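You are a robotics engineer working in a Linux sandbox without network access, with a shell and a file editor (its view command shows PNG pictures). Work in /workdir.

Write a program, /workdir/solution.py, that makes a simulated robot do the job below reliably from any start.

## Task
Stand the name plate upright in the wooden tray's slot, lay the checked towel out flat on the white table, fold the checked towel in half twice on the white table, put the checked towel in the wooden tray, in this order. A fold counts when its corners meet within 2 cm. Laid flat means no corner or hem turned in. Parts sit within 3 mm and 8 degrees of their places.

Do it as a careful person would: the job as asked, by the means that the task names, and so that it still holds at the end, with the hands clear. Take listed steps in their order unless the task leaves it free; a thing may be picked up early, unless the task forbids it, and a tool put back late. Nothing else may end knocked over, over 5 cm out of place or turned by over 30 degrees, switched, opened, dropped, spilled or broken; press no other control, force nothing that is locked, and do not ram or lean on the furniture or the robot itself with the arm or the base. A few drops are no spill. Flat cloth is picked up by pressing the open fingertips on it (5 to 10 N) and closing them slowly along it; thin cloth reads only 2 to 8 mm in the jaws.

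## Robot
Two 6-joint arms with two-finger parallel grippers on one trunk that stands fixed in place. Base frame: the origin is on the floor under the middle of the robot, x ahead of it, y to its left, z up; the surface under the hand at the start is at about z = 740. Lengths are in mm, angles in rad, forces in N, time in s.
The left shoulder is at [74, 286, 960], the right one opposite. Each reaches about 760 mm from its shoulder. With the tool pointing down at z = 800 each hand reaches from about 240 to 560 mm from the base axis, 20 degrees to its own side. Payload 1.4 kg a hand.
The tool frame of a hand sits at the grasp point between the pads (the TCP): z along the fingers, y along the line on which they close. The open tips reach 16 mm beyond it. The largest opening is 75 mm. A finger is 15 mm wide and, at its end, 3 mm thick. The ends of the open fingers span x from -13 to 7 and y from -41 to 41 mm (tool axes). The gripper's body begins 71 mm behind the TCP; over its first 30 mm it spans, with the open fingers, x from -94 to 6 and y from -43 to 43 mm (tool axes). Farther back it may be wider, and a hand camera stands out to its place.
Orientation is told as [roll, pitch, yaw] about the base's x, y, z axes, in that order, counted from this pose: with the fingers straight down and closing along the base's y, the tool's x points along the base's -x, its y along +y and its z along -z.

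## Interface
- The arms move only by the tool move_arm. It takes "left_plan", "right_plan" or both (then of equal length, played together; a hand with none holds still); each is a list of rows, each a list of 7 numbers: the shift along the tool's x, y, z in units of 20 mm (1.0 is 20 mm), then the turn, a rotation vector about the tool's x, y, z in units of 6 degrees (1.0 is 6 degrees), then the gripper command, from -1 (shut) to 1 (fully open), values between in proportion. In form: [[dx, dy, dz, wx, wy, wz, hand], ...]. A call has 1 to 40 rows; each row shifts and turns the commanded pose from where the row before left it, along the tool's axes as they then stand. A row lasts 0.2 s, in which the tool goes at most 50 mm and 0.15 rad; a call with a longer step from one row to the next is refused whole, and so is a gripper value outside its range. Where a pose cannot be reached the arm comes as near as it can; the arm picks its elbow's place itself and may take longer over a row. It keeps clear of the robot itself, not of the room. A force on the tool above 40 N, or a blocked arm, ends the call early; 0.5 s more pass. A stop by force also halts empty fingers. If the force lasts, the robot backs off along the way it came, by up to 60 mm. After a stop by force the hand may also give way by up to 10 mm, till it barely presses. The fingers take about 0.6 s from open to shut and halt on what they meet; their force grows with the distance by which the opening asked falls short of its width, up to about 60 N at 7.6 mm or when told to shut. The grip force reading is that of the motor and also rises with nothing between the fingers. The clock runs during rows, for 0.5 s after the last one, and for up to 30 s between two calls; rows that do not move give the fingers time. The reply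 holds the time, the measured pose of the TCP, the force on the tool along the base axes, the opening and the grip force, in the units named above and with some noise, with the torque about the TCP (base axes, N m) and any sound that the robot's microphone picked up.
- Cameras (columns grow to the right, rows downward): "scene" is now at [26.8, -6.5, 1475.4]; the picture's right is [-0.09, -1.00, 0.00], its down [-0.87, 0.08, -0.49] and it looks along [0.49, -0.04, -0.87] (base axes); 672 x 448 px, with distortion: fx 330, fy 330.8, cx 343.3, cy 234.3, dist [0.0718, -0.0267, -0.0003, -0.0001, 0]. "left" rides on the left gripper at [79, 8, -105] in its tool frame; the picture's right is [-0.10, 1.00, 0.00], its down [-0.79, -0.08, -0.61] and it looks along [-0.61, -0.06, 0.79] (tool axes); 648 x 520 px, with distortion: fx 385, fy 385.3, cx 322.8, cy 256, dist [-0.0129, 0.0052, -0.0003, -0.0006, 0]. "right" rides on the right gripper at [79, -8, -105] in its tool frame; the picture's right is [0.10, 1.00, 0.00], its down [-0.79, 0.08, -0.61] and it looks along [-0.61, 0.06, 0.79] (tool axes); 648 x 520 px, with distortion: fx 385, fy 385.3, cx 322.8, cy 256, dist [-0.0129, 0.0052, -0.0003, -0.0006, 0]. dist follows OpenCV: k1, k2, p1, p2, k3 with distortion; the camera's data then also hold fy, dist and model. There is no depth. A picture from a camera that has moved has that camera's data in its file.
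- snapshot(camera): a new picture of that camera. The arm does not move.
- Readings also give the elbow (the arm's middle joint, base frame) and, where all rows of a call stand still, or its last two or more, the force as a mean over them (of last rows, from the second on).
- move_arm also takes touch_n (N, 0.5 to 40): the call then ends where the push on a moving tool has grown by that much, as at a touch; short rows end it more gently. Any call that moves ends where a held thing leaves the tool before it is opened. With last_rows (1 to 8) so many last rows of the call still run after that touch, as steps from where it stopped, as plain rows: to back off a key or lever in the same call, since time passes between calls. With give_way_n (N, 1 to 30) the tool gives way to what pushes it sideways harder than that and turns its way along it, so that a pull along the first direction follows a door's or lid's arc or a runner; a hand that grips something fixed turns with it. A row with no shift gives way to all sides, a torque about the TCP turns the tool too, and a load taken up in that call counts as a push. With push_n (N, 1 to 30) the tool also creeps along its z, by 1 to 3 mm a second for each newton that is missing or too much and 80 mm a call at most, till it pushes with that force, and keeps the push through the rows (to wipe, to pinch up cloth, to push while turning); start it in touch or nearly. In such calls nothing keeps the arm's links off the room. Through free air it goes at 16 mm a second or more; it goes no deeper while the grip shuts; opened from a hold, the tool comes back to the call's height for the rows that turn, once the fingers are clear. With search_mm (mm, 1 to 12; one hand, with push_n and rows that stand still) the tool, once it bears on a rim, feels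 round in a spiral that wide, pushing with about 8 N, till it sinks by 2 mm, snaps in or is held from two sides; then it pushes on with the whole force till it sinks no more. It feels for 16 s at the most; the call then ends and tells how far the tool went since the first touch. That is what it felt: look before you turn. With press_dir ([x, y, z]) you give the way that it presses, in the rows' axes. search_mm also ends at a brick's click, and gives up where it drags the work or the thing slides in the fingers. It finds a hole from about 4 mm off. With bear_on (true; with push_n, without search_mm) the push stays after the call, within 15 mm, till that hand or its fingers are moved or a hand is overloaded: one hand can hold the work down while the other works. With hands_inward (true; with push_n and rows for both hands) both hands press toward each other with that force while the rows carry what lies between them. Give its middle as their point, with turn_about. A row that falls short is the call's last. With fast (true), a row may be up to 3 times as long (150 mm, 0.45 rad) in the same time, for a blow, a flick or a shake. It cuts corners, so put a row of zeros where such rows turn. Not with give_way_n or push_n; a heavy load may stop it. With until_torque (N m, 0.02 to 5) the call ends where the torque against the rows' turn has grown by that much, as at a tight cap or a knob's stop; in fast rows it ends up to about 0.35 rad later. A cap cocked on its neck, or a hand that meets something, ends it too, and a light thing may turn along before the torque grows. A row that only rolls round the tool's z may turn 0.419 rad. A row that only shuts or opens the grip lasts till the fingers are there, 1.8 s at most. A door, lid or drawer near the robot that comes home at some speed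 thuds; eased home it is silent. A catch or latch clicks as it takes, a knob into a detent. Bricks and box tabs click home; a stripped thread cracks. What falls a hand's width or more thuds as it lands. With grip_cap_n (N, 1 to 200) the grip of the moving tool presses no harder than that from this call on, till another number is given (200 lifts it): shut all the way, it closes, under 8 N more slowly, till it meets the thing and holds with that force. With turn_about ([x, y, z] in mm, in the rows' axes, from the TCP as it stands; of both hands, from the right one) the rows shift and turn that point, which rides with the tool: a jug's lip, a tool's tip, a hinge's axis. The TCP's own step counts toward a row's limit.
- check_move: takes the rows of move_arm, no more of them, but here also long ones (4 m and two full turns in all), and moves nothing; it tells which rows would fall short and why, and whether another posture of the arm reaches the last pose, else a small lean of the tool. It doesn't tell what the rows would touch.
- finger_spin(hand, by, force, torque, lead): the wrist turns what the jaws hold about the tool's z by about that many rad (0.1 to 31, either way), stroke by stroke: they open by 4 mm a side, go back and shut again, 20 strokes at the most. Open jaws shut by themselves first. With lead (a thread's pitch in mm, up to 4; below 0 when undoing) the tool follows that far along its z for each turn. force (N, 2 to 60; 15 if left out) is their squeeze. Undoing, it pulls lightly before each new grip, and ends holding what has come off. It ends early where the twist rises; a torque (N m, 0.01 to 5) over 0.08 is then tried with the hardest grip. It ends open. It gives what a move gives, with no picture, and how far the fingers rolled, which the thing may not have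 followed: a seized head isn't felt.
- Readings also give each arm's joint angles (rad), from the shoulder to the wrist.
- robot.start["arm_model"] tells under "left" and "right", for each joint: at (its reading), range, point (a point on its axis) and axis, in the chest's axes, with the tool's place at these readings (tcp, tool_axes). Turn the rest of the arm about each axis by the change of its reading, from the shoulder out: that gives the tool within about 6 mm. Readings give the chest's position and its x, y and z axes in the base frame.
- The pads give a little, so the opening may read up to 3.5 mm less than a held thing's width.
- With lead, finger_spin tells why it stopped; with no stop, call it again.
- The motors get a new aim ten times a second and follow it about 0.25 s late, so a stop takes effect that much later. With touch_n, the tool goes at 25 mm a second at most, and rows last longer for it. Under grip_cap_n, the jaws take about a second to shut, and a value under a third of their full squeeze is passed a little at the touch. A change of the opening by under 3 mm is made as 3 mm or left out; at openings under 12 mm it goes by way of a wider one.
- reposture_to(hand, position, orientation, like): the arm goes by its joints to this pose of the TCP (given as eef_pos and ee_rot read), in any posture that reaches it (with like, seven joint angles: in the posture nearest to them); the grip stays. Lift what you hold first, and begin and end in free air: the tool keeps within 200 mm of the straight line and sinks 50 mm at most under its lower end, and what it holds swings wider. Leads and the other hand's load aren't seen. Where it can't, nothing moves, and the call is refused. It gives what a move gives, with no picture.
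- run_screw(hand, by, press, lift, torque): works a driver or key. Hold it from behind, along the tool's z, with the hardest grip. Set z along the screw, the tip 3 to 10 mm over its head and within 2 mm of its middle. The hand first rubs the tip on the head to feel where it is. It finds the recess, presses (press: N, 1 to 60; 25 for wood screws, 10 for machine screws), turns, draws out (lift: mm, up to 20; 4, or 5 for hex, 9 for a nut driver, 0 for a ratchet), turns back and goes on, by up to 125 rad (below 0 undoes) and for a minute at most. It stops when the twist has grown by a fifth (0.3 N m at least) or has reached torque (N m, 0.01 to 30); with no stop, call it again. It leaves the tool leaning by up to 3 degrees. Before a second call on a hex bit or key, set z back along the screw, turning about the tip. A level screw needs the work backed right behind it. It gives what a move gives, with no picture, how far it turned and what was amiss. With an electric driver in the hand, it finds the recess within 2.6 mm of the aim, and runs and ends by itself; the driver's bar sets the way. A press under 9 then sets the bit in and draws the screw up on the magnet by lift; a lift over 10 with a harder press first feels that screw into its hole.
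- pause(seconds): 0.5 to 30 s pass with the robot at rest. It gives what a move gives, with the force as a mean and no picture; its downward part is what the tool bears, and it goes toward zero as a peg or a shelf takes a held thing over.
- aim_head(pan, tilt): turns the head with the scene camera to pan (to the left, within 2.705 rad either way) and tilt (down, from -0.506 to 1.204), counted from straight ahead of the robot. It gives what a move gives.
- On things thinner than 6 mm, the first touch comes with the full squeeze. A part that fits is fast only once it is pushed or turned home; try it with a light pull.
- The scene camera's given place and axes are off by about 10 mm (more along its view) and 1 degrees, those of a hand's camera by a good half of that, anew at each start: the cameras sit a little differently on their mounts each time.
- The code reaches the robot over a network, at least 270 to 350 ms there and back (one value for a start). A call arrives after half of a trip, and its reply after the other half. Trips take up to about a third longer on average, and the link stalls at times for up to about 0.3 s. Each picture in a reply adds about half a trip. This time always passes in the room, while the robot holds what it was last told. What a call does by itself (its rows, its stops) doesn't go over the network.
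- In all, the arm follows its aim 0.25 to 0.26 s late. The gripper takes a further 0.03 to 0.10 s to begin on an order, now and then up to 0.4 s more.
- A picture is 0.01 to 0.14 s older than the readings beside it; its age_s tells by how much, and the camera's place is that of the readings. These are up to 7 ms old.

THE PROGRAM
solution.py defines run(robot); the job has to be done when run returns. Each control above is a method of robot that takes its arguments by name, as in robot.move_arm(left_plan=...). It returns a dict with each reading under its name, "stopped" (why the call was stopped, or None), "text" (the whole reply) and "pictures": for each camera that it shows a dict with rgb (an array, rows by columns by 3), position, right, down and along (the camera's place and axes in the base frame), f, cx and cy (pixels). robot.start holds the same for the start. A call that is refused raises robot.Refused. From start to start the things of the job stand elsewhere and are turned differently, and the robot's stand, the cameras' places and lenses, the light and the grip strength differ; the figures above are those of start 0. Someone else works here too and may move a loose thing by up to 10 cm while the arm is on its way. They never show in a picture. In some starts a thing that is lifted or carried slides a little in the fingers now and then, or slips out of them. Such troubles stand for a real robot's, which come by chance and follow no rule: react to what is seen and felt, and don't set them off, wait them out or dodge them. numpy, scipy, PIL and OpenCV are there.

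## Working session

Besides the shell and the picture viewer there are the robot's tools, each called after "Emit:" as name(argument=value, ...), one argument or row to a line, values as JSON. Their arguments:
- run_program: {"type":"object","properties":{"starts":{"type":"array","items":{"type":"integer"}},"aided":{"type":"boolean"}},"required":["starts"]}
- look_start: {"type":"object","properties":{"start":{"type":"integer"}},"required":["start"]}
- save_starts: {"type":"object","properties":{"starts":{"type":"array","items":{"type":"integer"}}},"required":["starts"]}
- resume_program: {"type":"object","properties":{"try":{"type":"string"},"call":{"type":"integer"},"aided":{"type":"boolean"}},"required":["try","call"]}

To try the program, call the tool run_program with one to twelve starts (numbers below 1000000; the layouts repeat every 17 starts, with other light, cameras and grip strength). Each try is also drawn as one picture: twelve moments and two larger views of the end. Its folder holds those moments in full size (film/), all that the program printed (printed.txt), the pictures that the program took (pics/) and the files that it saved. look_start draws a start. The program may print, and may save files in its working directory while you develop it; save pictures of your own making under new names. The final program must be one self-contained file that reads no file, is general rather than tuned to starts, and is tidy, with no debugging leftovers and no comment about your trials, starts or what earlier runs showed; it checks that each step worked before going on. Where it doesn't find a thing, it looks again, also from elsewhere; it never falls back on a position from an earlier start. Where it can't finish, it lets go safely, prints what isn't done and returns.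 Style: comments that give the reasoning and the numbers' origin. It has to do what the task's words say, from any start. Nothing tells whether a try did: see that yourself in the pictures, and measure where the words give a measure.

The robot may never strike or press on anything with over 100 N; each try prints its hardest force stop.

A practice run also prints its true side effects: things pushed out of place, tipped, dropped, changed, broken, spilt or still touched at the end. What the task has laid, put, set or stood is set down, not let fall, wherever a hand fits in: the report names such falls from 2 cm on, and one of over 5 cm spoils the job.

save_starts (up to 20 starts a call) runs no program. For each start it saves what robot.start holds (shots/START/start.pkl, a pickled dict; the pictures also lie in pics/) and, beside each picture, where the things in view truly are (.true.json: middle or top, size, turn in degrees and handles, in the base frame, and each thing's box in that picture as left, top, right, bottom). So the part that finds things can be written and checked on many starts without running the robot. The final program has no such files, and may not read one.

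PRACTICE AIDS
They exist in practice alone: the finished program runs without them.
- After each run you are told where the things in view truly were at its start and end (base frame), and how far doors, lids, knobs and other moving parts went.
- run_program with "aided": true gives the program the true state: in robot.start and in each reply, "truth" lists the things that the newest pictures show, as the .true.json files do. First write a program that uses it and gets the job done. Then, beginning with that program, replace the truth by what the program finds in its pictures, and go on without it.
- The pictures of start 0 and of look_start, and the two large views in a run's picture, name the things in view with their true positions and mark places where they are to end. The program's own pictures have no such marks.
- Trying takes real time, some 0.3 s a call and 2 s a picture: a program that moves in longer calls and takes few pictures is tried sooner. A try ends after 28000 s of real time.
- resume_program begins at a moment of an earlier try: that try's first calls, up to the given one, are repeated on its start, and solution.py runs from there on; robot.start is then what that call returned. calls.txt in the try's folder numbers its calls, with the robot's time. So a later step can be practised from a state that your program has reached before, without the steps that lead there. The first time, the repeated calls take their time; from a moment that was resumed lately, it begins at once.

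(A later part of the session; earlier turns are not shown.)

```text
        square, hanging = end[2] + wrap(np.pi - end[2]), FOLDED[1][0] - BITE
        start, top, high, slant = max(near + 15, 250), TABLE_Z + hanging + 25, TABLE_Z + 170, np.radians(V.get('slant', 0))

        def at(x, z, slant=0.0, yaw=None):
            aside = (z - TABLE_Z) * np.tan(slant) * V.get('ka', 1) * along(slant - np.pi / 2)
            yaw = square + V.get('ky', 1) * slant if yaw is None else yaw
            return across(vec(x + aside[0], aside[1], yaw), END_SPAN), yaw, z, slant

        def arc(goal, out, angles):
            return [(goal + (at(far, 0)[0] - goal) * (1 - np.sin(a)), out, stack + 12 + (high - stack - 12) * np.cos(a) ** 1.3)
                    for a in np.radians(angles)]

        self.carry_end([at(430, 950, 0, square), at(400, top, slant, square)], 20)
        self.carry_end([at(start, top, slant)], 20)
        dev_look(body, vec(0, 0, 0))
        # The hands outrun what they pay out, so the lower half is dragged straight by about 50 mm.
        end, far = vec(start + 50, 0, square), start + 355
        way = [at(start + s * (far - start), top - 15 - (top - 15 - high) * s ** 1.5, slant * min(1, V.get('ks', 2) * (1 - s))) for s in np.linspace(0, 1, 10)]
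        for part in (way[:4], way[4:7], way[7:]) if V.get('trace') else [way]:
            self.carry_end(part, 15)
            dev_look(body, vec(0, 0, 0))
        if V.get('stop'): return
        self.carry_end(arc(across(end, END_SPAN, BITE), square, (13, 26, 39, 50)), 15)
< truncated lines 249-335 >
...ot, shift):
    return spot._replace(point=spot.point + shift)


def by_hand(spots):
    return dict(zip(HANDS, sorted(spots, key=lambda spot: -spot.point[1])))


def line_spots(sheet, v, inset):
    """The two grips on the line that lies v mm from the hem 0-1; their jaws close across it, toward a larger v."""
    frames = sheet.frames(vec((inset, v), (TOWEL[0] - inset, v)))
    return by_hand(Spot(frame[:2], frame[2] + np.pi / 2, frame[2] + turn) for frame, turn in zip(frames, (0, np.pi)))


def glide(start, end, high, low):
    """The way of a lay-down. It sinks at 45 degrees and then levels out, so that the hand outruns the cloth it pays out."""
    return [np.r_[start + s * (end - start), low + (high - low) * (1 - s) ** 1.4] for s in np.linspace(0, 1, 8)]


class ClothHands:
    """Pinches, stretches and lays down. The towel is stiff and keeps its creases. So the jaws close along
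    its threads (a slanting crease turns a corner in), each hand turns with the cloth it holds, and cloth is
    always laid down trailing, which draws it flat."""

    def __init__(self, station):
        self.station, self.body = station, station.body
        self.holds = {}       # for each hand that holds cloth: the heading toward the towel's middle, counted from its yaw
        for arm in self.body.arm.values():
            arm.floor = self.floor

    def floor(self, points):
        """The height of the table, the tray, the name plate or the robot's stand, with some room round them."""
        stand = (points[..., 0] < 170) & (np.abs(points[..., 1]) < 420)
        points = into(self.station.tray, points)
        tray, plate = (np.abs(points) < TRAY_HALF + 25).all(-1), (np.abs(points - (BOX_X, 0)) < (55, 75)).all(-1)
        return np.select([stand, plate, tray], [895, RIM_Z + 35, RIM_Z], TABLE_Z)

    def look(self):
        return self.station.look_at_table(self.holds)

    def room(self, half=TOWEL[0] / 2 + 40, wish=0.0):
        """The table's near and far x, and the y nearest to wish that has that much free table on both sides."""
        (near, right), (far, left) = self.station.table
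        rim = out_of(self.station.tray, TRAY_HALF * SQUARE)[:, 1]
        right, left = (right, rim.min()) if self.station.near == "left" else (rim.max(), left)
        spare = min(half, (left - right) / 2)
        return near, far, float(np.clip(wish, right + spare, left - spare))

    def nearer_hand(self, point):
        return "left" if point[1] > 0 else "right"

    def azimuth(self, hand, point):
        return heading(point - self.body.arm[hand].base[:2])

    def pinch_pose(self, hand, spot, slew=20):
        """Of the two yaws that close the jaws that way, the one whose camera looks at the cloth, if the arm allows."""
        low, high = self.station.table
        wish = heading(along(spot.inward) + 0.3 * along(self.azimuth(hand, spot.point) - SIDE[hand] * 0.5))
        yaw = wish + wrap(spot.closing + np.pi / 2 - wish, np.pi)
        if ((spot.point > low + 20) & (spot.point < high - 60)).all():
            for turn, off in ((0, 10), (np.pi, 10), (0, slew), (np.pi, slew)):
                pose = self.body.arm[hand].reach(at_height(spot.point, TABLE_Z), yaw + turn, 0.0, True, off)
                if pose is not None:
                    return pose
        raise OutOfReach("%s %s" % (hand, spot.point))

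    def within_reach(self, spots):
        try:
            return all([self.pinch_pose(hand, spot) for hand, spot in spots.items()])
        except OutOfReach:
            return False

    def hover(self, poses, height, grip):
        self.body.move({h: (p + height * UP, R) for h, (p, R) in poses.items()}, by_joints=True, grip=grip)
        self.body.settle(poses)

    def peer(self, spots, height):
        """Each hand's own view of its spot from that height; backing off keeps the spot between the fingers."""
        poses = {}
        for hand, spot in spots.items():
            p, R = self.pinch_pose(hand, spot, 60)
            p, arm = p + height * UP, self.body.arm[hand]
            back = p - 0.6 * (height - 30) * along(yaw_of(R))
            poses[hand] = (back, R) if arm.fits(back, R, 0.05) else (p, R) if arm.fits(p, R, 0.03) else (
                arm.reach(at_height(spot.point, TABLE_Z + height), yaw_of(R)))
            if poses[hand] is None:
                raise OutOfReach
        self.hover(poses, 0, 1.0)
        return {hand: Top(self.body.look(hand), self.station.table, self.station.tray) for hand in spots}

    def match(self, spots, top):
        """The scene camera is off by up to 20 mm, half the pattern's period. So each hand looks for the
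        towel's outline from high up, and then for the checks round its spot. Returns the shifts and the close views."""
        shifts = dict.fromkeys(spots, vec(0, 0))
        for height, radius, reach in ((150, 240, 36), (30, 70, 14)):
            views = self.peer({h: shifted(spot, shifts[h]) for h, spot in spots.items()}, height)
            for hand, close in views.items():
                shifts[hand], likeness = top.offset(close, spots[hand].point, shifts[hand], radius, reach)
                if likeness < 0.76:
                    raise Lost
        return shifts, views

    def take(self, spots, top):
        shifts = self.match(spots, top)[0]
        self.pinch({hand: shifted(spot, shifts[hand]) for hand, spot in spots.items()})

    def pressed(self, hand, p, R, less=0.0):
        """The aim that presses the fingertips down at that pose. The arm is the softer the farther it reaches. Fingertips
        that lie beyond the wrist would skid outward as it gives way, by about a fifth of that overhang."""
        arm = self.body.arm[hand]
        out = (p - arm.base) * (1, 1, 0)
        overhang = (p + TIP * R[:, 2] - arm.points(arm.joints(p, R))[2]) @ unit(out)
        return p - (PRESS - less + 0.06 * max(norm(out) - 420, -60)) * UP - 0.2 * max(overhang, 0) * unit(out), R

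    def level(self, hands):
        """Half a degree of roll puts all the load on one fingertip, which then only drags the cloth. The
        torque (0.15 N m or more) tells which one, so each hand rolls till it turns round."""
        body, sides = self.body, dict.fromkeys(hands, 0)
        for _ in range(5):
            goals = {}
            for hand, before in list(sides.items()):
                p, R = body.aim(hand)
                axis = unit(np.cross(UP, R[:, 1]))
                torque = axis @ body.now[hand + "_moment"]
                print("   level", hand[0], "%.2f" % torque)
                sides[hand] = side = np.sign(torque) * (abs(torque) > 0.08)
                if side:
                    axes = rot(np.radians(0.45 if side == -before else 0.9) * side * axis) @ R
                    goals[hand] = p + TIP * (R - axes)[:, 2], axes
                if side in (0, -before):
                    del sides[hand]
            if goals:
                body.move(goals, rest=int(bool(sides)))
            if not sides:
                return

    def press(self, poses, tolerance):
        """Presses the open fingertips down at these poses. The joints' friction sets them off by some mm;
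        if that is too much along the line on which they close, they try once more."""
        body, misses = self.body, dict.fromkeys(poses, 0.0)
        for _ in range(2):
            aims = {h: (p - misses[h] * R[:, 1], R) for h, (p, R) in poses.items()}
            body.move({h: [(p + 12 * UP, R), (p + 3 * UP, R), self.pressed(h, p, R)] for h, (p, R) in aims.items()}, step=10, rest=1)
            misses = {h: (body.pose(h)[0] - p) @ unit(R[:, 1] * (1, 1, 0)) for h, (p, R) in poses.items()}
            print("   miss", np.array(list(misses.values())))
            if max(map(abs, misses.values())) < tolerance:
                break
        self.level(poses)

    def pinch(self, spots, tolerance=8):
        """Presses the open fingertips on the cloth and closes them along it."""
        body = self.body
        poses = {hand: self.pinch_pose(hand, spot, 30) for hand, spot in spots.items()}
        self.hover(poses, np.clip(min(body.tip(hand)[2] for hand in spots) - TABLE_Z - 8, 22, 55), opening(PINCH_MM))
        self.press(poses, tolerance)
        felt = {h: (np.degrees(body.pose(h)[1][2, 1]), body.pose(h)[1][:, 0] @ body.now[h + "_moment"], body.tip(h)[2] - TABLE_Z, body.now[h + "_wrist_force"][2]) for h in poses}
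        if body.jaws(poses, -1.0, rows=5):
            body.jaws(poses, -1.0, rows=2)          # a pleat that gives way can end the call early
        body.move({h: (p + 16 * UP, R) for h, (p, R) in poses.items()}, step=14)
        for hand, (p, R) in poses.items():
            dev_pinch(body, hand, poses[hand], felt[hand])
            if body.width(hand) > 0.5:
                self.holds[hand] = spots[hand].inward - yaw_of(R)
        if any(hand not in self.holds for hand in spots):
            raise Lost

    def inward(self, hand):
        return yaw_of(self.body.aim(hand)[1]) + self.holds[hand]

    def carry(self, ways, step=30):
        """ways: for each hand a list of places for its fingertips, each with the heading that its cloth is to have there."""
        goals = {}
        for hand, way in ways.items():
            goals[hand] = [self.body.arm[hand].hold(tip, inward - self.holds[hand], *swing) for tip, inward, *swing in way]
            if any(pose is None for pose in goals[hand]):
                raise Lost("no hold %s %s" % (hand, way))
        stopped = self.body.move(goals, step=step, by_joints=True)
        if stopped: print("STOP", stopped[:70], {h: self.body.tip(h).round() for h in ways})
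        if stopped or any(self.body.width(hand) < 0.3 for hand in ways):
            raise Lost

    def carry_pair(self, way, span, inward, swing=0.0):
        """The fingers swing away from the robot by that angle along the way."""
        self.carry({h: [(middle + vec(0, SIDE[h] * span / 2, 0), inward[h], share * swing)
                        for middle, share in zip(way, np.linspace(0, 1, len(way)))] for h in HANDS}, 25)

    def stretch(self, middle, most, inward):
        """Lifts the towel, turns it square to the robot and moves the hands apart till it holds them back; returns that span."""
        body, ways = self.body, {}
        left, right = (body.tip(hand) for hand in HANDS)
        span, turn = min(max(norm(left - right) - 15, WIDE_SPAN), most - 8), heading(left - right) - np.pi / 2
        for hand in HANDS:
            ways[hand] = [(s * middle + (1 - s) * (left + right) / 2 + SIDE[hand] * span / 2 * along(np.pi / 2 + share * turn),
                           self.inward(hand) if share == 1 else inward[hand] + share * turn) for s, share in ((0.25, 1), (0.65, 0.5), (1, 0))]
        self.carry(ways)
        while True:
            lag = sum(SIDE[h] * (body.aim(h)[0] - body.pose(h)[0])[1] for h in HANDS)
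            if lag > 12 or span >= most:
                print("  span %.0f lag %.0f" % (span, lag))
                return span - np.clip(lag - 6, 0, 20)
            span = min(span + 22, most)
            self.carry_pair([middle], span, inward)

    def release(self, slides):
        """The fingertips open while they press on the table: that spreads the pleat again. Sliding
        meanwhile, they spread it to that side only."""
        body, lands, strokes, ups = self.body, {}, {}, {}
        for hand, slide in slides.items():
            p, R = body.aim(hand)
            p, R = body.arm[hand].reach(at_height(p + TIP * R[:, 2] + slide, TABLE_Z), yaw_of(R), 0.0, True, 40) or (p + slide, R)
            del self.holds[hand]
            down = self.pressed(hand, p, R, 6)[0]
            lands[hand], ups[hand] = [(p - slide + 8 * UP, R), (down - slide, R)], (p + 60 * UP, R)
            strokes[hand] = [(down - max(1 - s, 0) * slide, R, opening(min(s + 0.2, 1) * (PINCH_MM + 8)))
                             for s in np.linspace(0, 1.2, 7)]
        body.move(lands, step=9)
        body.play(strokes)
        body.move(ups, step=15)

    def let_go(self, hands):
        self.release(dict.fromkeys(hands, np.zeros(3)))

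    def put_down(self):
        """Lowers whatever the hands still hold to the table and lets go; empty hands rise clear of it."""
        body = self.body
        self.holds = {hand: hold for hand, hold in self.holds.items() if body.width(hand) > 0.3}
        tips = {hand: body.tip(hand) for hand in self.holds}
        if any(tip[2] > STRIP_Z + 15 for tip in tips.values()):
            near, _, y = self.room()
            shift = vec(max(near + 140, 400), y, 0) - np.mean(list(tips.values()), 0)
            for hand, tip in tips.items():
                tips[hand] = [body.arm[hand].hold(at_height(tip + shift, z), yaw_of(body.aim(hand)[1]))
                              for z in (max(tip[2], 1000), STRIP_Z)]
            body.move({hand: way for hand, way in tips.items() if all(way)}, step=25, by_joints=True)
        if self.holds:
            self.let_go(list(self.holds))
        low = {hand: body.pose(hand) for hand in HANDS if body.tip(hand)[2] < STRIP_Z}
        if low:
            self.hover(low, 50, 1.0)

    def lay_doubled(self, hanging, span, way, end, aside=0.0):
        """Both hands lift the towel by the line they hold and lay it down, going away from the robot (way = 1) or toward it,
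        with that line at x = end. The part that leads ends underneath. The hems first brush along the table, which sweeps them back."""
        y, run = self.room(wish=aside)[2], vec(way, 0)
        span = self.stretch(vec(450, y, TABLE_Z + hanging + 25), span, both(-90))
        start = vec(end, y) - (hanging + 20) * run
        brush = at_height(np.clip(start - V.get('brush', 120) * run, (240, -np.inf), (self.room()[1] - 60, np.inf)), TABLE_Z + hanging - 10)
        if way > 0 or not V.get('swing', 50):
            self.carry_pair([brush + 25 * UP, brush] + glide(start, vec(end, y), TABLE_Z + hanging - 45, LOW_Z), span, both(-90))
            return self.release(dict.fromkeys(HANDS, way * vec(PINCH_MM / 2, 0, 0)))
        self.carry_pair([brush + 25 * UP, brush], span, both(-90))
        self.carry_pair(glide(start, vec(end, y), TABLE_Z + hanging - 45, TABLE_Z + 6), span, both(-90), np.radians(V.get('swing', 50)))
        self.slip_off(vec(-1, 0, 0))

    def slip_off(self, out):
        """Lets go with the fingers lying along the cloth: the upper one lifts, and the lower one draws out from under it."""
        body = self.body
        poses = {hand: body.aim(hand) for hand in self.holds}
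        print("   slip", [(body.tip(h), np.degrees(np.arccos(-R[2, 2])).round()) for h, (p, R) in poses.items()])
        body.play({h: [(p + width / 2 * R[:, 1] * np.sign(R[2, 1]) + back * out + 0.2 * back * UP, R, opening(width + 3))
                       for width, back in ((6, 0), (12, 0), (12, 0), (12, 8), (12, 16), (12, 24), (12, 34))] for h, (p, R) in poses.items()})
        self.holds.clear()
        body.move({h: (body.aim(h)[0] + 80 * UP, R) for h, (_, R) in poses.items()}, step=20)
```

```bash
cd /workdir && cat tmp/eF.py; echo ------; cat tmp/eH.py; echo ------; cat tools/f.sh; echo -----; cat src/dev.py; wc -l src/*.py
```

```text
def run(robot):
    r,s=resumed(robot,CAL); f=Folding(s); b=s.body; side=-1; a,z=V.get('a',0),V.get('z',3)
    try:
        if a==0:
            f.first_fold(f.look().sheets()[0])
        toward=side*rad(V.get('toward',100))
        if z==0: f.packet(1,toward)
        if a<=1<=z:
            for _ in range(3):
                top,frame=f.packet(1,toward); toward=side*rad(140)
                end=f.turn_end(frame)
                if end is not None:
                    f.second_fold(end); break
        if z>=2:
            for _ in range(4):
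                top,frame=f.packet(2,0.0)
                if z==2 or f.stow(top,frame): break
    except Exception as e: blame(e); say('not done', repr(e))
    say(V,''.join(l for l in open('log.txt') if 'offset' not in l and 'level' not in l)[-4500:])
------
def run(robot):
    r,s=resumed(robot,CAL); f=Folding(s); b=s.body
    try:
        end=vec(332,-6,rad(-142)); holds=np.array([(282.4,55.4),(382.,-68.3)]); holds=holds+across(end,END_SPAN-2*HALF)-end[:2]
        holds=holds+V.get('lat',0)*along(end[2]-np.pi/2)[:2]
        f.hover(facing(across(end, 195, 15), end[2], TABLE_Z + 60, lean=np.radians(17)), 0, 1.0)
        out, stack = along(end[2]), TABLE_Z + 2 * LAYER + 3; bite=V.get('bite',BITE)
        tips = holds - bite * out[:2]
        f.take_edge(facing(tips, end[2], stack), out, 2, bite)
        for h in HANDS: b.look(h)
        dev_fold(b,end,vec(0,0),None)
        for z,back in ((20,0),(70,20)):
            f.carry_end([(tips-back*out[:2], end[2], stack + z)], 12); b.look('right'); dev_fold(b,end,vec(0,0),None)
        sq=-np.pi
        f.carry_end([(across(vec(x,0,sq),END_SPAN),sq,z) for x,z in ((430,950),(400,1190))],25)
        r.pause(seconds=1); b.look('right'); dev_fold(b,vec(0,0,0),vec(0,0),None)
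    except Exception as e: blame(e); say('not done', repr(e))
    say(V,''.join(l for l in open('log.txt') if 'offset' not in l)[-4500:])
------
#!/bin/bash
cd /workdir; (cat tmp/cal$1.py; echo "V=dict($2)"; cat tmp/e${3:-F}.py) > exp.py; tools/build.sh; python -c "import solution"
-----


# ---- development aids
import time as _time, pickle as _pickle
np.set_printoptions(precision=1, suppress=True, linewidth=220)
rad = np.radians
import builtins as _b
say = _b.print
if __name__ == '<run_path>':
    def print(*a, **k):
        with open('log.txt', 'a') as f: _b.print(*a, **k, file=f)


class Spy:
    def __init__(self, robot, verbose=True):
        self._r = robot; self.start = robot.start; self.Refused = robot.Refused; self.n = 0; self.truth = robot.start.get('truth'); self.v = verbose
        self.log = []
        self.last = robot.start

    def __getattr__(self, name):
        f = getattr(self._r, name)
        def call(**k):
            t0 = _time.time()
            r = f(**k); self.n += 1
            if r.get('truth'): self.truth = r['truth']
            if 'left_eef_pos' in r: self.last = r
            if name != 'snapshot' and r.get('stopped') and 'touch_n' not in k and not self.v: print('#%d STOPPED %s' % (self.n, r['stopped'][:100]), [np.round(r[h + '_wrist_force']) for h in HANDS])
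            if V.get('trace') and name == 'move_arm' and self.thing('checked towel'):
                print('#%d' % self.n, ' '.join('%d,%d,%d' % (c[0], c[1], c[2] - 741) for c in self.thing('checked towel')['own_corners']), '|', ' '.join('%d,%d,%d w%.1f' % (*r[h + '_eef_pos'], r[h + '_grip_width']) for h in HANDS))
            if name == 'snapshot':
                rec = dict(pic=r['pictures'][k['camera']], truth=r.get('truth'), cam=k['camera'], state={a: b for a, b in self.last.items() if a not in ('pictures', 'text', 'truth', 'arm_model')})
                rec['pic'] = dict(rec['pic']); rec['png'] = cv2.imencode('.png', rec['pic'].pop('rgb')[:, :, ::-1])[1].tobytes()
                _pickle.dump(rec, open('s%03d_%s.pkl' % (self.n, k['camera']), 'wb'))
                if self.v: print('#%d snap %s' % (self.n, k['camera']))
            elif name == 'move_arm' and self.v:
                s = ''
                for h in HANDS:
                    if h + '_plan' in k:
                        s += ' %s n%d p%s r%s F%s w%.1f g%.0f' % (h[0], len(k[h + '_plan']), np.array(r[h + '_eef_pos']), np.degrees(r[h + '_ee_rot']), np.array(r[h + '_wrist_force']), r[h + '_grip_width'], r[h + '_grip_force'])
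                extra = [l for l in r['text'].split('\n') if not l.startswith(('stopped', 'time', 'left_', 'right_', 'left joints', 'right joints', 'chest', 'head'))]
                print('#%d t%.1f%s %s %s real %.1f' % (self.n, r['time'], s, (r['stopped'] or '')[:90], extra or '', _time.time() - t0))
            return r
        return call

    def thing(self, name):
        for t in self.truth or []:
            if t['name'] == name: return t


def dev_pinch(body, h, pose, felt=(0, 0, 0, 0)):
    t = body.robot.thing('checked towel'); p = pose[0] + TIP * pose[1][:, 2]
    d = np.linalg.norm(np.array(t['own_corners'])[:, :2] - p[:2], axis=1) if t else np.zeros(1)
    print('#%d %s %d,%d y%d w%.1f c%d d%.0f r%.1f M%.2f z%.0f F%.0f' % (body.robot.n, h[0], p[0], p[1], np.degrees(wrap(heading(pose[1][:, 1]) - np.pi / 2)), body.width(h), d.argmin(), d.min(), *felt))


def dev_state(body, sheets):
    t = body.robot.thing('checked towel'); s = sheets[0] if sheets else None
    print('#%d t%.0f open %s' % (body.robot.n, body.now['time'], t and '%s(%s)' % (t['lies_open'], ','.join('%d' % (c[2] - 741) for c in t['own_corners']))), [len(x.members) for x in sheets[:3]],
          s and '%s faults %d slack %.0f' % (' '.join('%.2f' % c.flaw for c in s.corners), s.faults().sum(), s.slack()))
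    if body.now['time'] > LIMIT: raise Trouble('time')


def dev_fold(body, frame, seen, sheet):
    t = body.robot.thing('checked towel'); c = np.array(t['own_corners']) if t else np.zeros((4, 3))
    print('#%d t%.0f FOLD' % (body.robot.n, body.now['time']), frame[:2].round(), np.degrees(frame[2]).round(), seen.round(), sheet and len(sheet.members), 'true',
          ' '.join('%d,%d,%d' % (*into(frame, q), q[2] - 741) for q in c), 'z', t and [int(q[2] - 741) for q in t['corners']], t and int(t['top_z'] - 741), 'gaps', [int(norm(c[a] - c[b])) for a, b in ((0, 1), (2, 3), (0, 3), (1, 2), (0, 2), (1, 3))])


LIMIT = 1e9


def resumed(robot, cal):
    r = Spy(robot, False); s = Station.__new__(Station); b = s.body = Body.__new__(Body); s.robot = b.robot = r
    b.now = r.pause(seconds=0.5); A = np.array
    b.arm = {h: Arm(ARM_MODEL[h], A(b.now["chest position"], float)) for h in HANDS}
    for h in HANDS: b.arm[h].error = A(cal['error'][h])
    b.grip = {h: 1.0 if b.width(h) > 60 else opening(b.width(h)) if b.width(h) > 8 else -1.0 for h in HANDS}
    b.told = {h: b.reading(h) for h in HANDS}
    b.mount = {c: A(m) for c, m in cal['mount'].items()}; b.seat = {h: (A(p), A(R)) for h, (p, R) in cal['seat'].items()}
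    s.tray, s.table, s.near = A(cal['tray']), tuple(A(cal['table'])), 'right'
    save_cal(s)
    return r, s


def save_cal(s):
    _pickle.dump((s.tray, s.body.mount, {h: s.body.arm[h].error for h in HANDS}, s.table), open('cal.pkl', 'wb'))


def blame(e):
    import traceback
    print(type(e).__name__, ' '.join('%s:%d' % (x.name, x.lineno) for x in traceback.extract_tb(e.__traceback__)[1:]), e)


ARM_MODEL = {'left': {'at': [0.77405, 0.30491, 0.0, 1.56032, 1.27357, 1.57446, 0.77004], 'range': [[-2.58309, 3.01942], [-1.53589, 2.05949], [0.0, 0.0], [0.03491, 3.05433], [-1.53589, 1.53589], [0.03491, 3.10669], [-2.05949, 2.05949]], 'point': [[60.0, 300.0, -40.9], [74.3, 286.0, 0.0], [74.3, 286.0, 0.0], [131.0, 230.6, 251.8], [311.1, 54.5, 238.1], [339.5, 26.8, 164.2], [311.4, 54.4, 128.8]], 'axis': [[0.0, 0.0, -1.0], [0.6991, 0.715, 0.0], [0.0, 0.0, 0.0], [0.6991, 0.715, 0.0], [0.6991, 0.715, 0.0], [0.715, -0.6991, 0.0028], [-0.0046, -0.0007, 1.0]], 'slides': [False, False, False, False, False, False, False], 'tcp': [268.0, 54.7, -2.4], 'tool_axes': [[-1.0, 0.004, -0.0046], [0.004, 1.0, 0.0007], [0.0046, 0.0007, -1.0]]}, 'right': {'at': [0.46565, 0.14364, 0.0, 1.60727, 1.38876, 1.56661, 0.46408], 'range': [[-2.58309, 3.01942], [-1.53589, 2.05949], [0.0, 0.0], [0.03491, 3.05433], [-1.53589, 1.53589], [0.03491, 3.10669], [-2.05949, 2.05949]], 'point': [[60.0, -300.0, -40.9], [77.9, -291.0, 0.0], [77.9, -291.0, 0.0], [111.6, -274.0, 261.3], [336.6, -161.0, 276.4], [372.0, -143.2, 202.5], [336.7, -160.8, 167.1]], 'axis': [[0.0, 0.0, 1.0], [-0.4491, 0.8935, 0.0], [0.0, 0.0, 0.0], [-0.4491, 0.8935, 0.0], [-0.4491, 0.8935, 0.0], [-0.8935, -0.4491, -0.0021], [0.0, 0.0046, -1.0]], 'slides': [False, False, False, False, False, False, False], 'tcp': [292.7, -160.2, 36.1], 'tool_axes':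 [[-1.0, -0.0016, 0.0], [-0.0016, 1.0, 0.0046], [0.0, 0.0046, -1.0]]}}


V = {}


def dev_look(body, frame):
    body.look('scene'); dev_fold(body, frame, vec(0, 0), None)
   391 src/a_core.py
   163 src/b_tray.py
   154 src/c_plate.py
   282 src/d_towel.py
   101 src/dev.py
   311 src/j_job.py
   294 src/k_cloth.py
   289 src/l_flat.py
   302 src/m_fold.py
  2287 total
```

```bash
cd /workdir && sed -n 245,302p src/m_fold.py; sed -n 1,32p src/k_cloth.py
```

```text
            dev_look(body, vec(0, 0, 0))
        if V.get('stop'): return
        self.carry_end(arc(across(end, END_SPAN, BITE), square, (13, 26, 39, 50)), 15)
        end, holds = self.sight(end, 60, 40)
        out = along(end[2])
        goal = holds + out_of(vec(0, 0, end[2]), (-V.get('short', 32), V.get('bias', 0)))
        self.carry_end(arc(goal, end[2], (62, 74, 90)), 15)
        self.lay_edge(facing(goal, end[2], stack + 7, tilt=np.radians(35)), out)
        for h in HANDS: body.look(h)
        dev_fold(body, end, vec(0, 0), None)
        self.station.park([self.station.near])
        for point in across(np.r_[goal.mean(0), end[2]], 90, -V.get('ridge', 6)):
            self.pat({far_hand: point}, end[2] + np.pi / 2, TABLE_Z + 4 * LAYER)
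        body.look(far_hand)
        dev_fold(body, end, vec(0, 0), None)

    def stow(self, top, frame):
        """Hanging free, the layers would fan out. So the hand on the tray's side lifts only the closed edge
        that faces the tray, and draws the towel in over the rim. Returns whether it has done so."""
        body, hand, tray = self.body, self.station.near, self.station.tray
        side, bite = SIDE[hand], V.get('bite', 46)
        place = into(tray, frame)
        goal = np.r_[out_of(tray, (V.get('gx', 5), -side * (TRAY_HALF[1] + HALF + 60))), tray[2]]
        if abs(place[0] - V.get('gx', 5)) > 14 or not 40 < -side * place[1] - TRAY_HALF[1] - HALF < 110 or abs(frame[2] - tray[2]) > 0.08:
            self.slide(frame, goal, {hand: (0, 0)}, 70)
            return False
        edge = np.r_[out_of(frame, (V.get('v', 0), side * FOLDED[2][1] / 2)), frame[2] + side * np.pi / 2]
        shifts, views = self.match({hand: Spot(edge[:2], edge[2], frame[2])}, top)
        edge[:2] += shifts[hand]
        box = views[hand].extent(edge, (-50, -35), (30, 35))
        if box is None:
            raise Lost
        edge[:2] = out_of(edge, (box[1, 0], 0))
        dev_fold(body, edge, box[1], None)
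        out, pin = along(edge[2]), np.r_[out_of(edge, (-bite, 0)), TABLE_Z + 4 * LAYER]
        p, upright = self.pinch_pose(hand, Spot(pin[:2], edge[2], frame[2]), 10)
        self.take_edge({hand: (p + 4 * LAYER * UP, upright)}, out, 4, bite)

        def pose(point, z, tilt):
            R = rot(np.radians(tilt) * np.cross(UP, out)) @ upright
            return at_height(point, z) - TIP * R[:, 2], R

        body.move({hand: [pose(pin, TABLE_Z + 18, 0), pose(pin, TABLE_Z + 45, 15)]}, step=12)
        close = Top(body.look(hand), self.station.table, self.station.tray)
        left = close.at(out_of(edge, cells((-12, -10), (-4, 10)) * RES)).mean()
        print("   left %.2f w %.1f" % (left, body.width(hand)))
        dev_fold(body, edge, vec(0, 0), None)
        h, roll = V.get('h', 68), V.get('roll', 35)
        way = [out_of(tray, (into(tray, pin)[0], side * y)) for y in (-TRAY_HALF[1] - 70, -70, 10, HALF - bite / 2 + V.get('more', 12))]
        body.move({hand: [pose(way[0], TABLE_Z + h, roll), pose(way[1], TABLE_Z + h, roll)]}, step=12)
        body.look(hand); dev_look(body, tray)
        body.move({hand: [pose(way[2], TABLE_Z + h * 0.75, roll), pose(way[3], RIM_Z, roll * 0.7)]}, step=12)
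        body.look(hand); dev_fold(body, tray, vec(0, 0), None)
        self.lay_edge({hand: pose(way[3], TRAY_FLOOR + 8, 0)}, out)
        body.look(hand)
        self.look()
        dev_fold(body, tray, vec(0, 0), None)
        return True


# ---------------------------------------------------------------- handling cloth

PINCH_MM = 44.0          # narrower jaws raise too low a pleat to hold
HEM_GRIP = vec(14, 32)   # from the side and from the held hem: the sides then hang straight
LOW_Z = TABLE_Z + 15     # fingertips at the end of a lay-down
STRIP_Z = TABLE_Z + 45   # down to here the strip of cloth beyond the fingers hangs free
WIDE_SPAN = 260.0        # two grippers that face each other need this much

# Where to pinch, the heading along which the jaws are to close, and the heading toward the towel's middle.
Spot = namedtuple("Spot", "point closing inward")


class Lost(Exception):
    """The towel isn't in the hand, or not where it was seen: look again."""


class OutOfReach(Lost):
    """No pose of the hand gets to that spot."""


def both(angle):
    """A direction for the left hand and its mirror image for the right one."""
    return {hand: SIDE[hand] * np.radians(angle) for hand in HANDS}


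def yaw_of(R):
    return heading(R[:, 1]) - np.pi / 2


def shifted(spot, shift):
```

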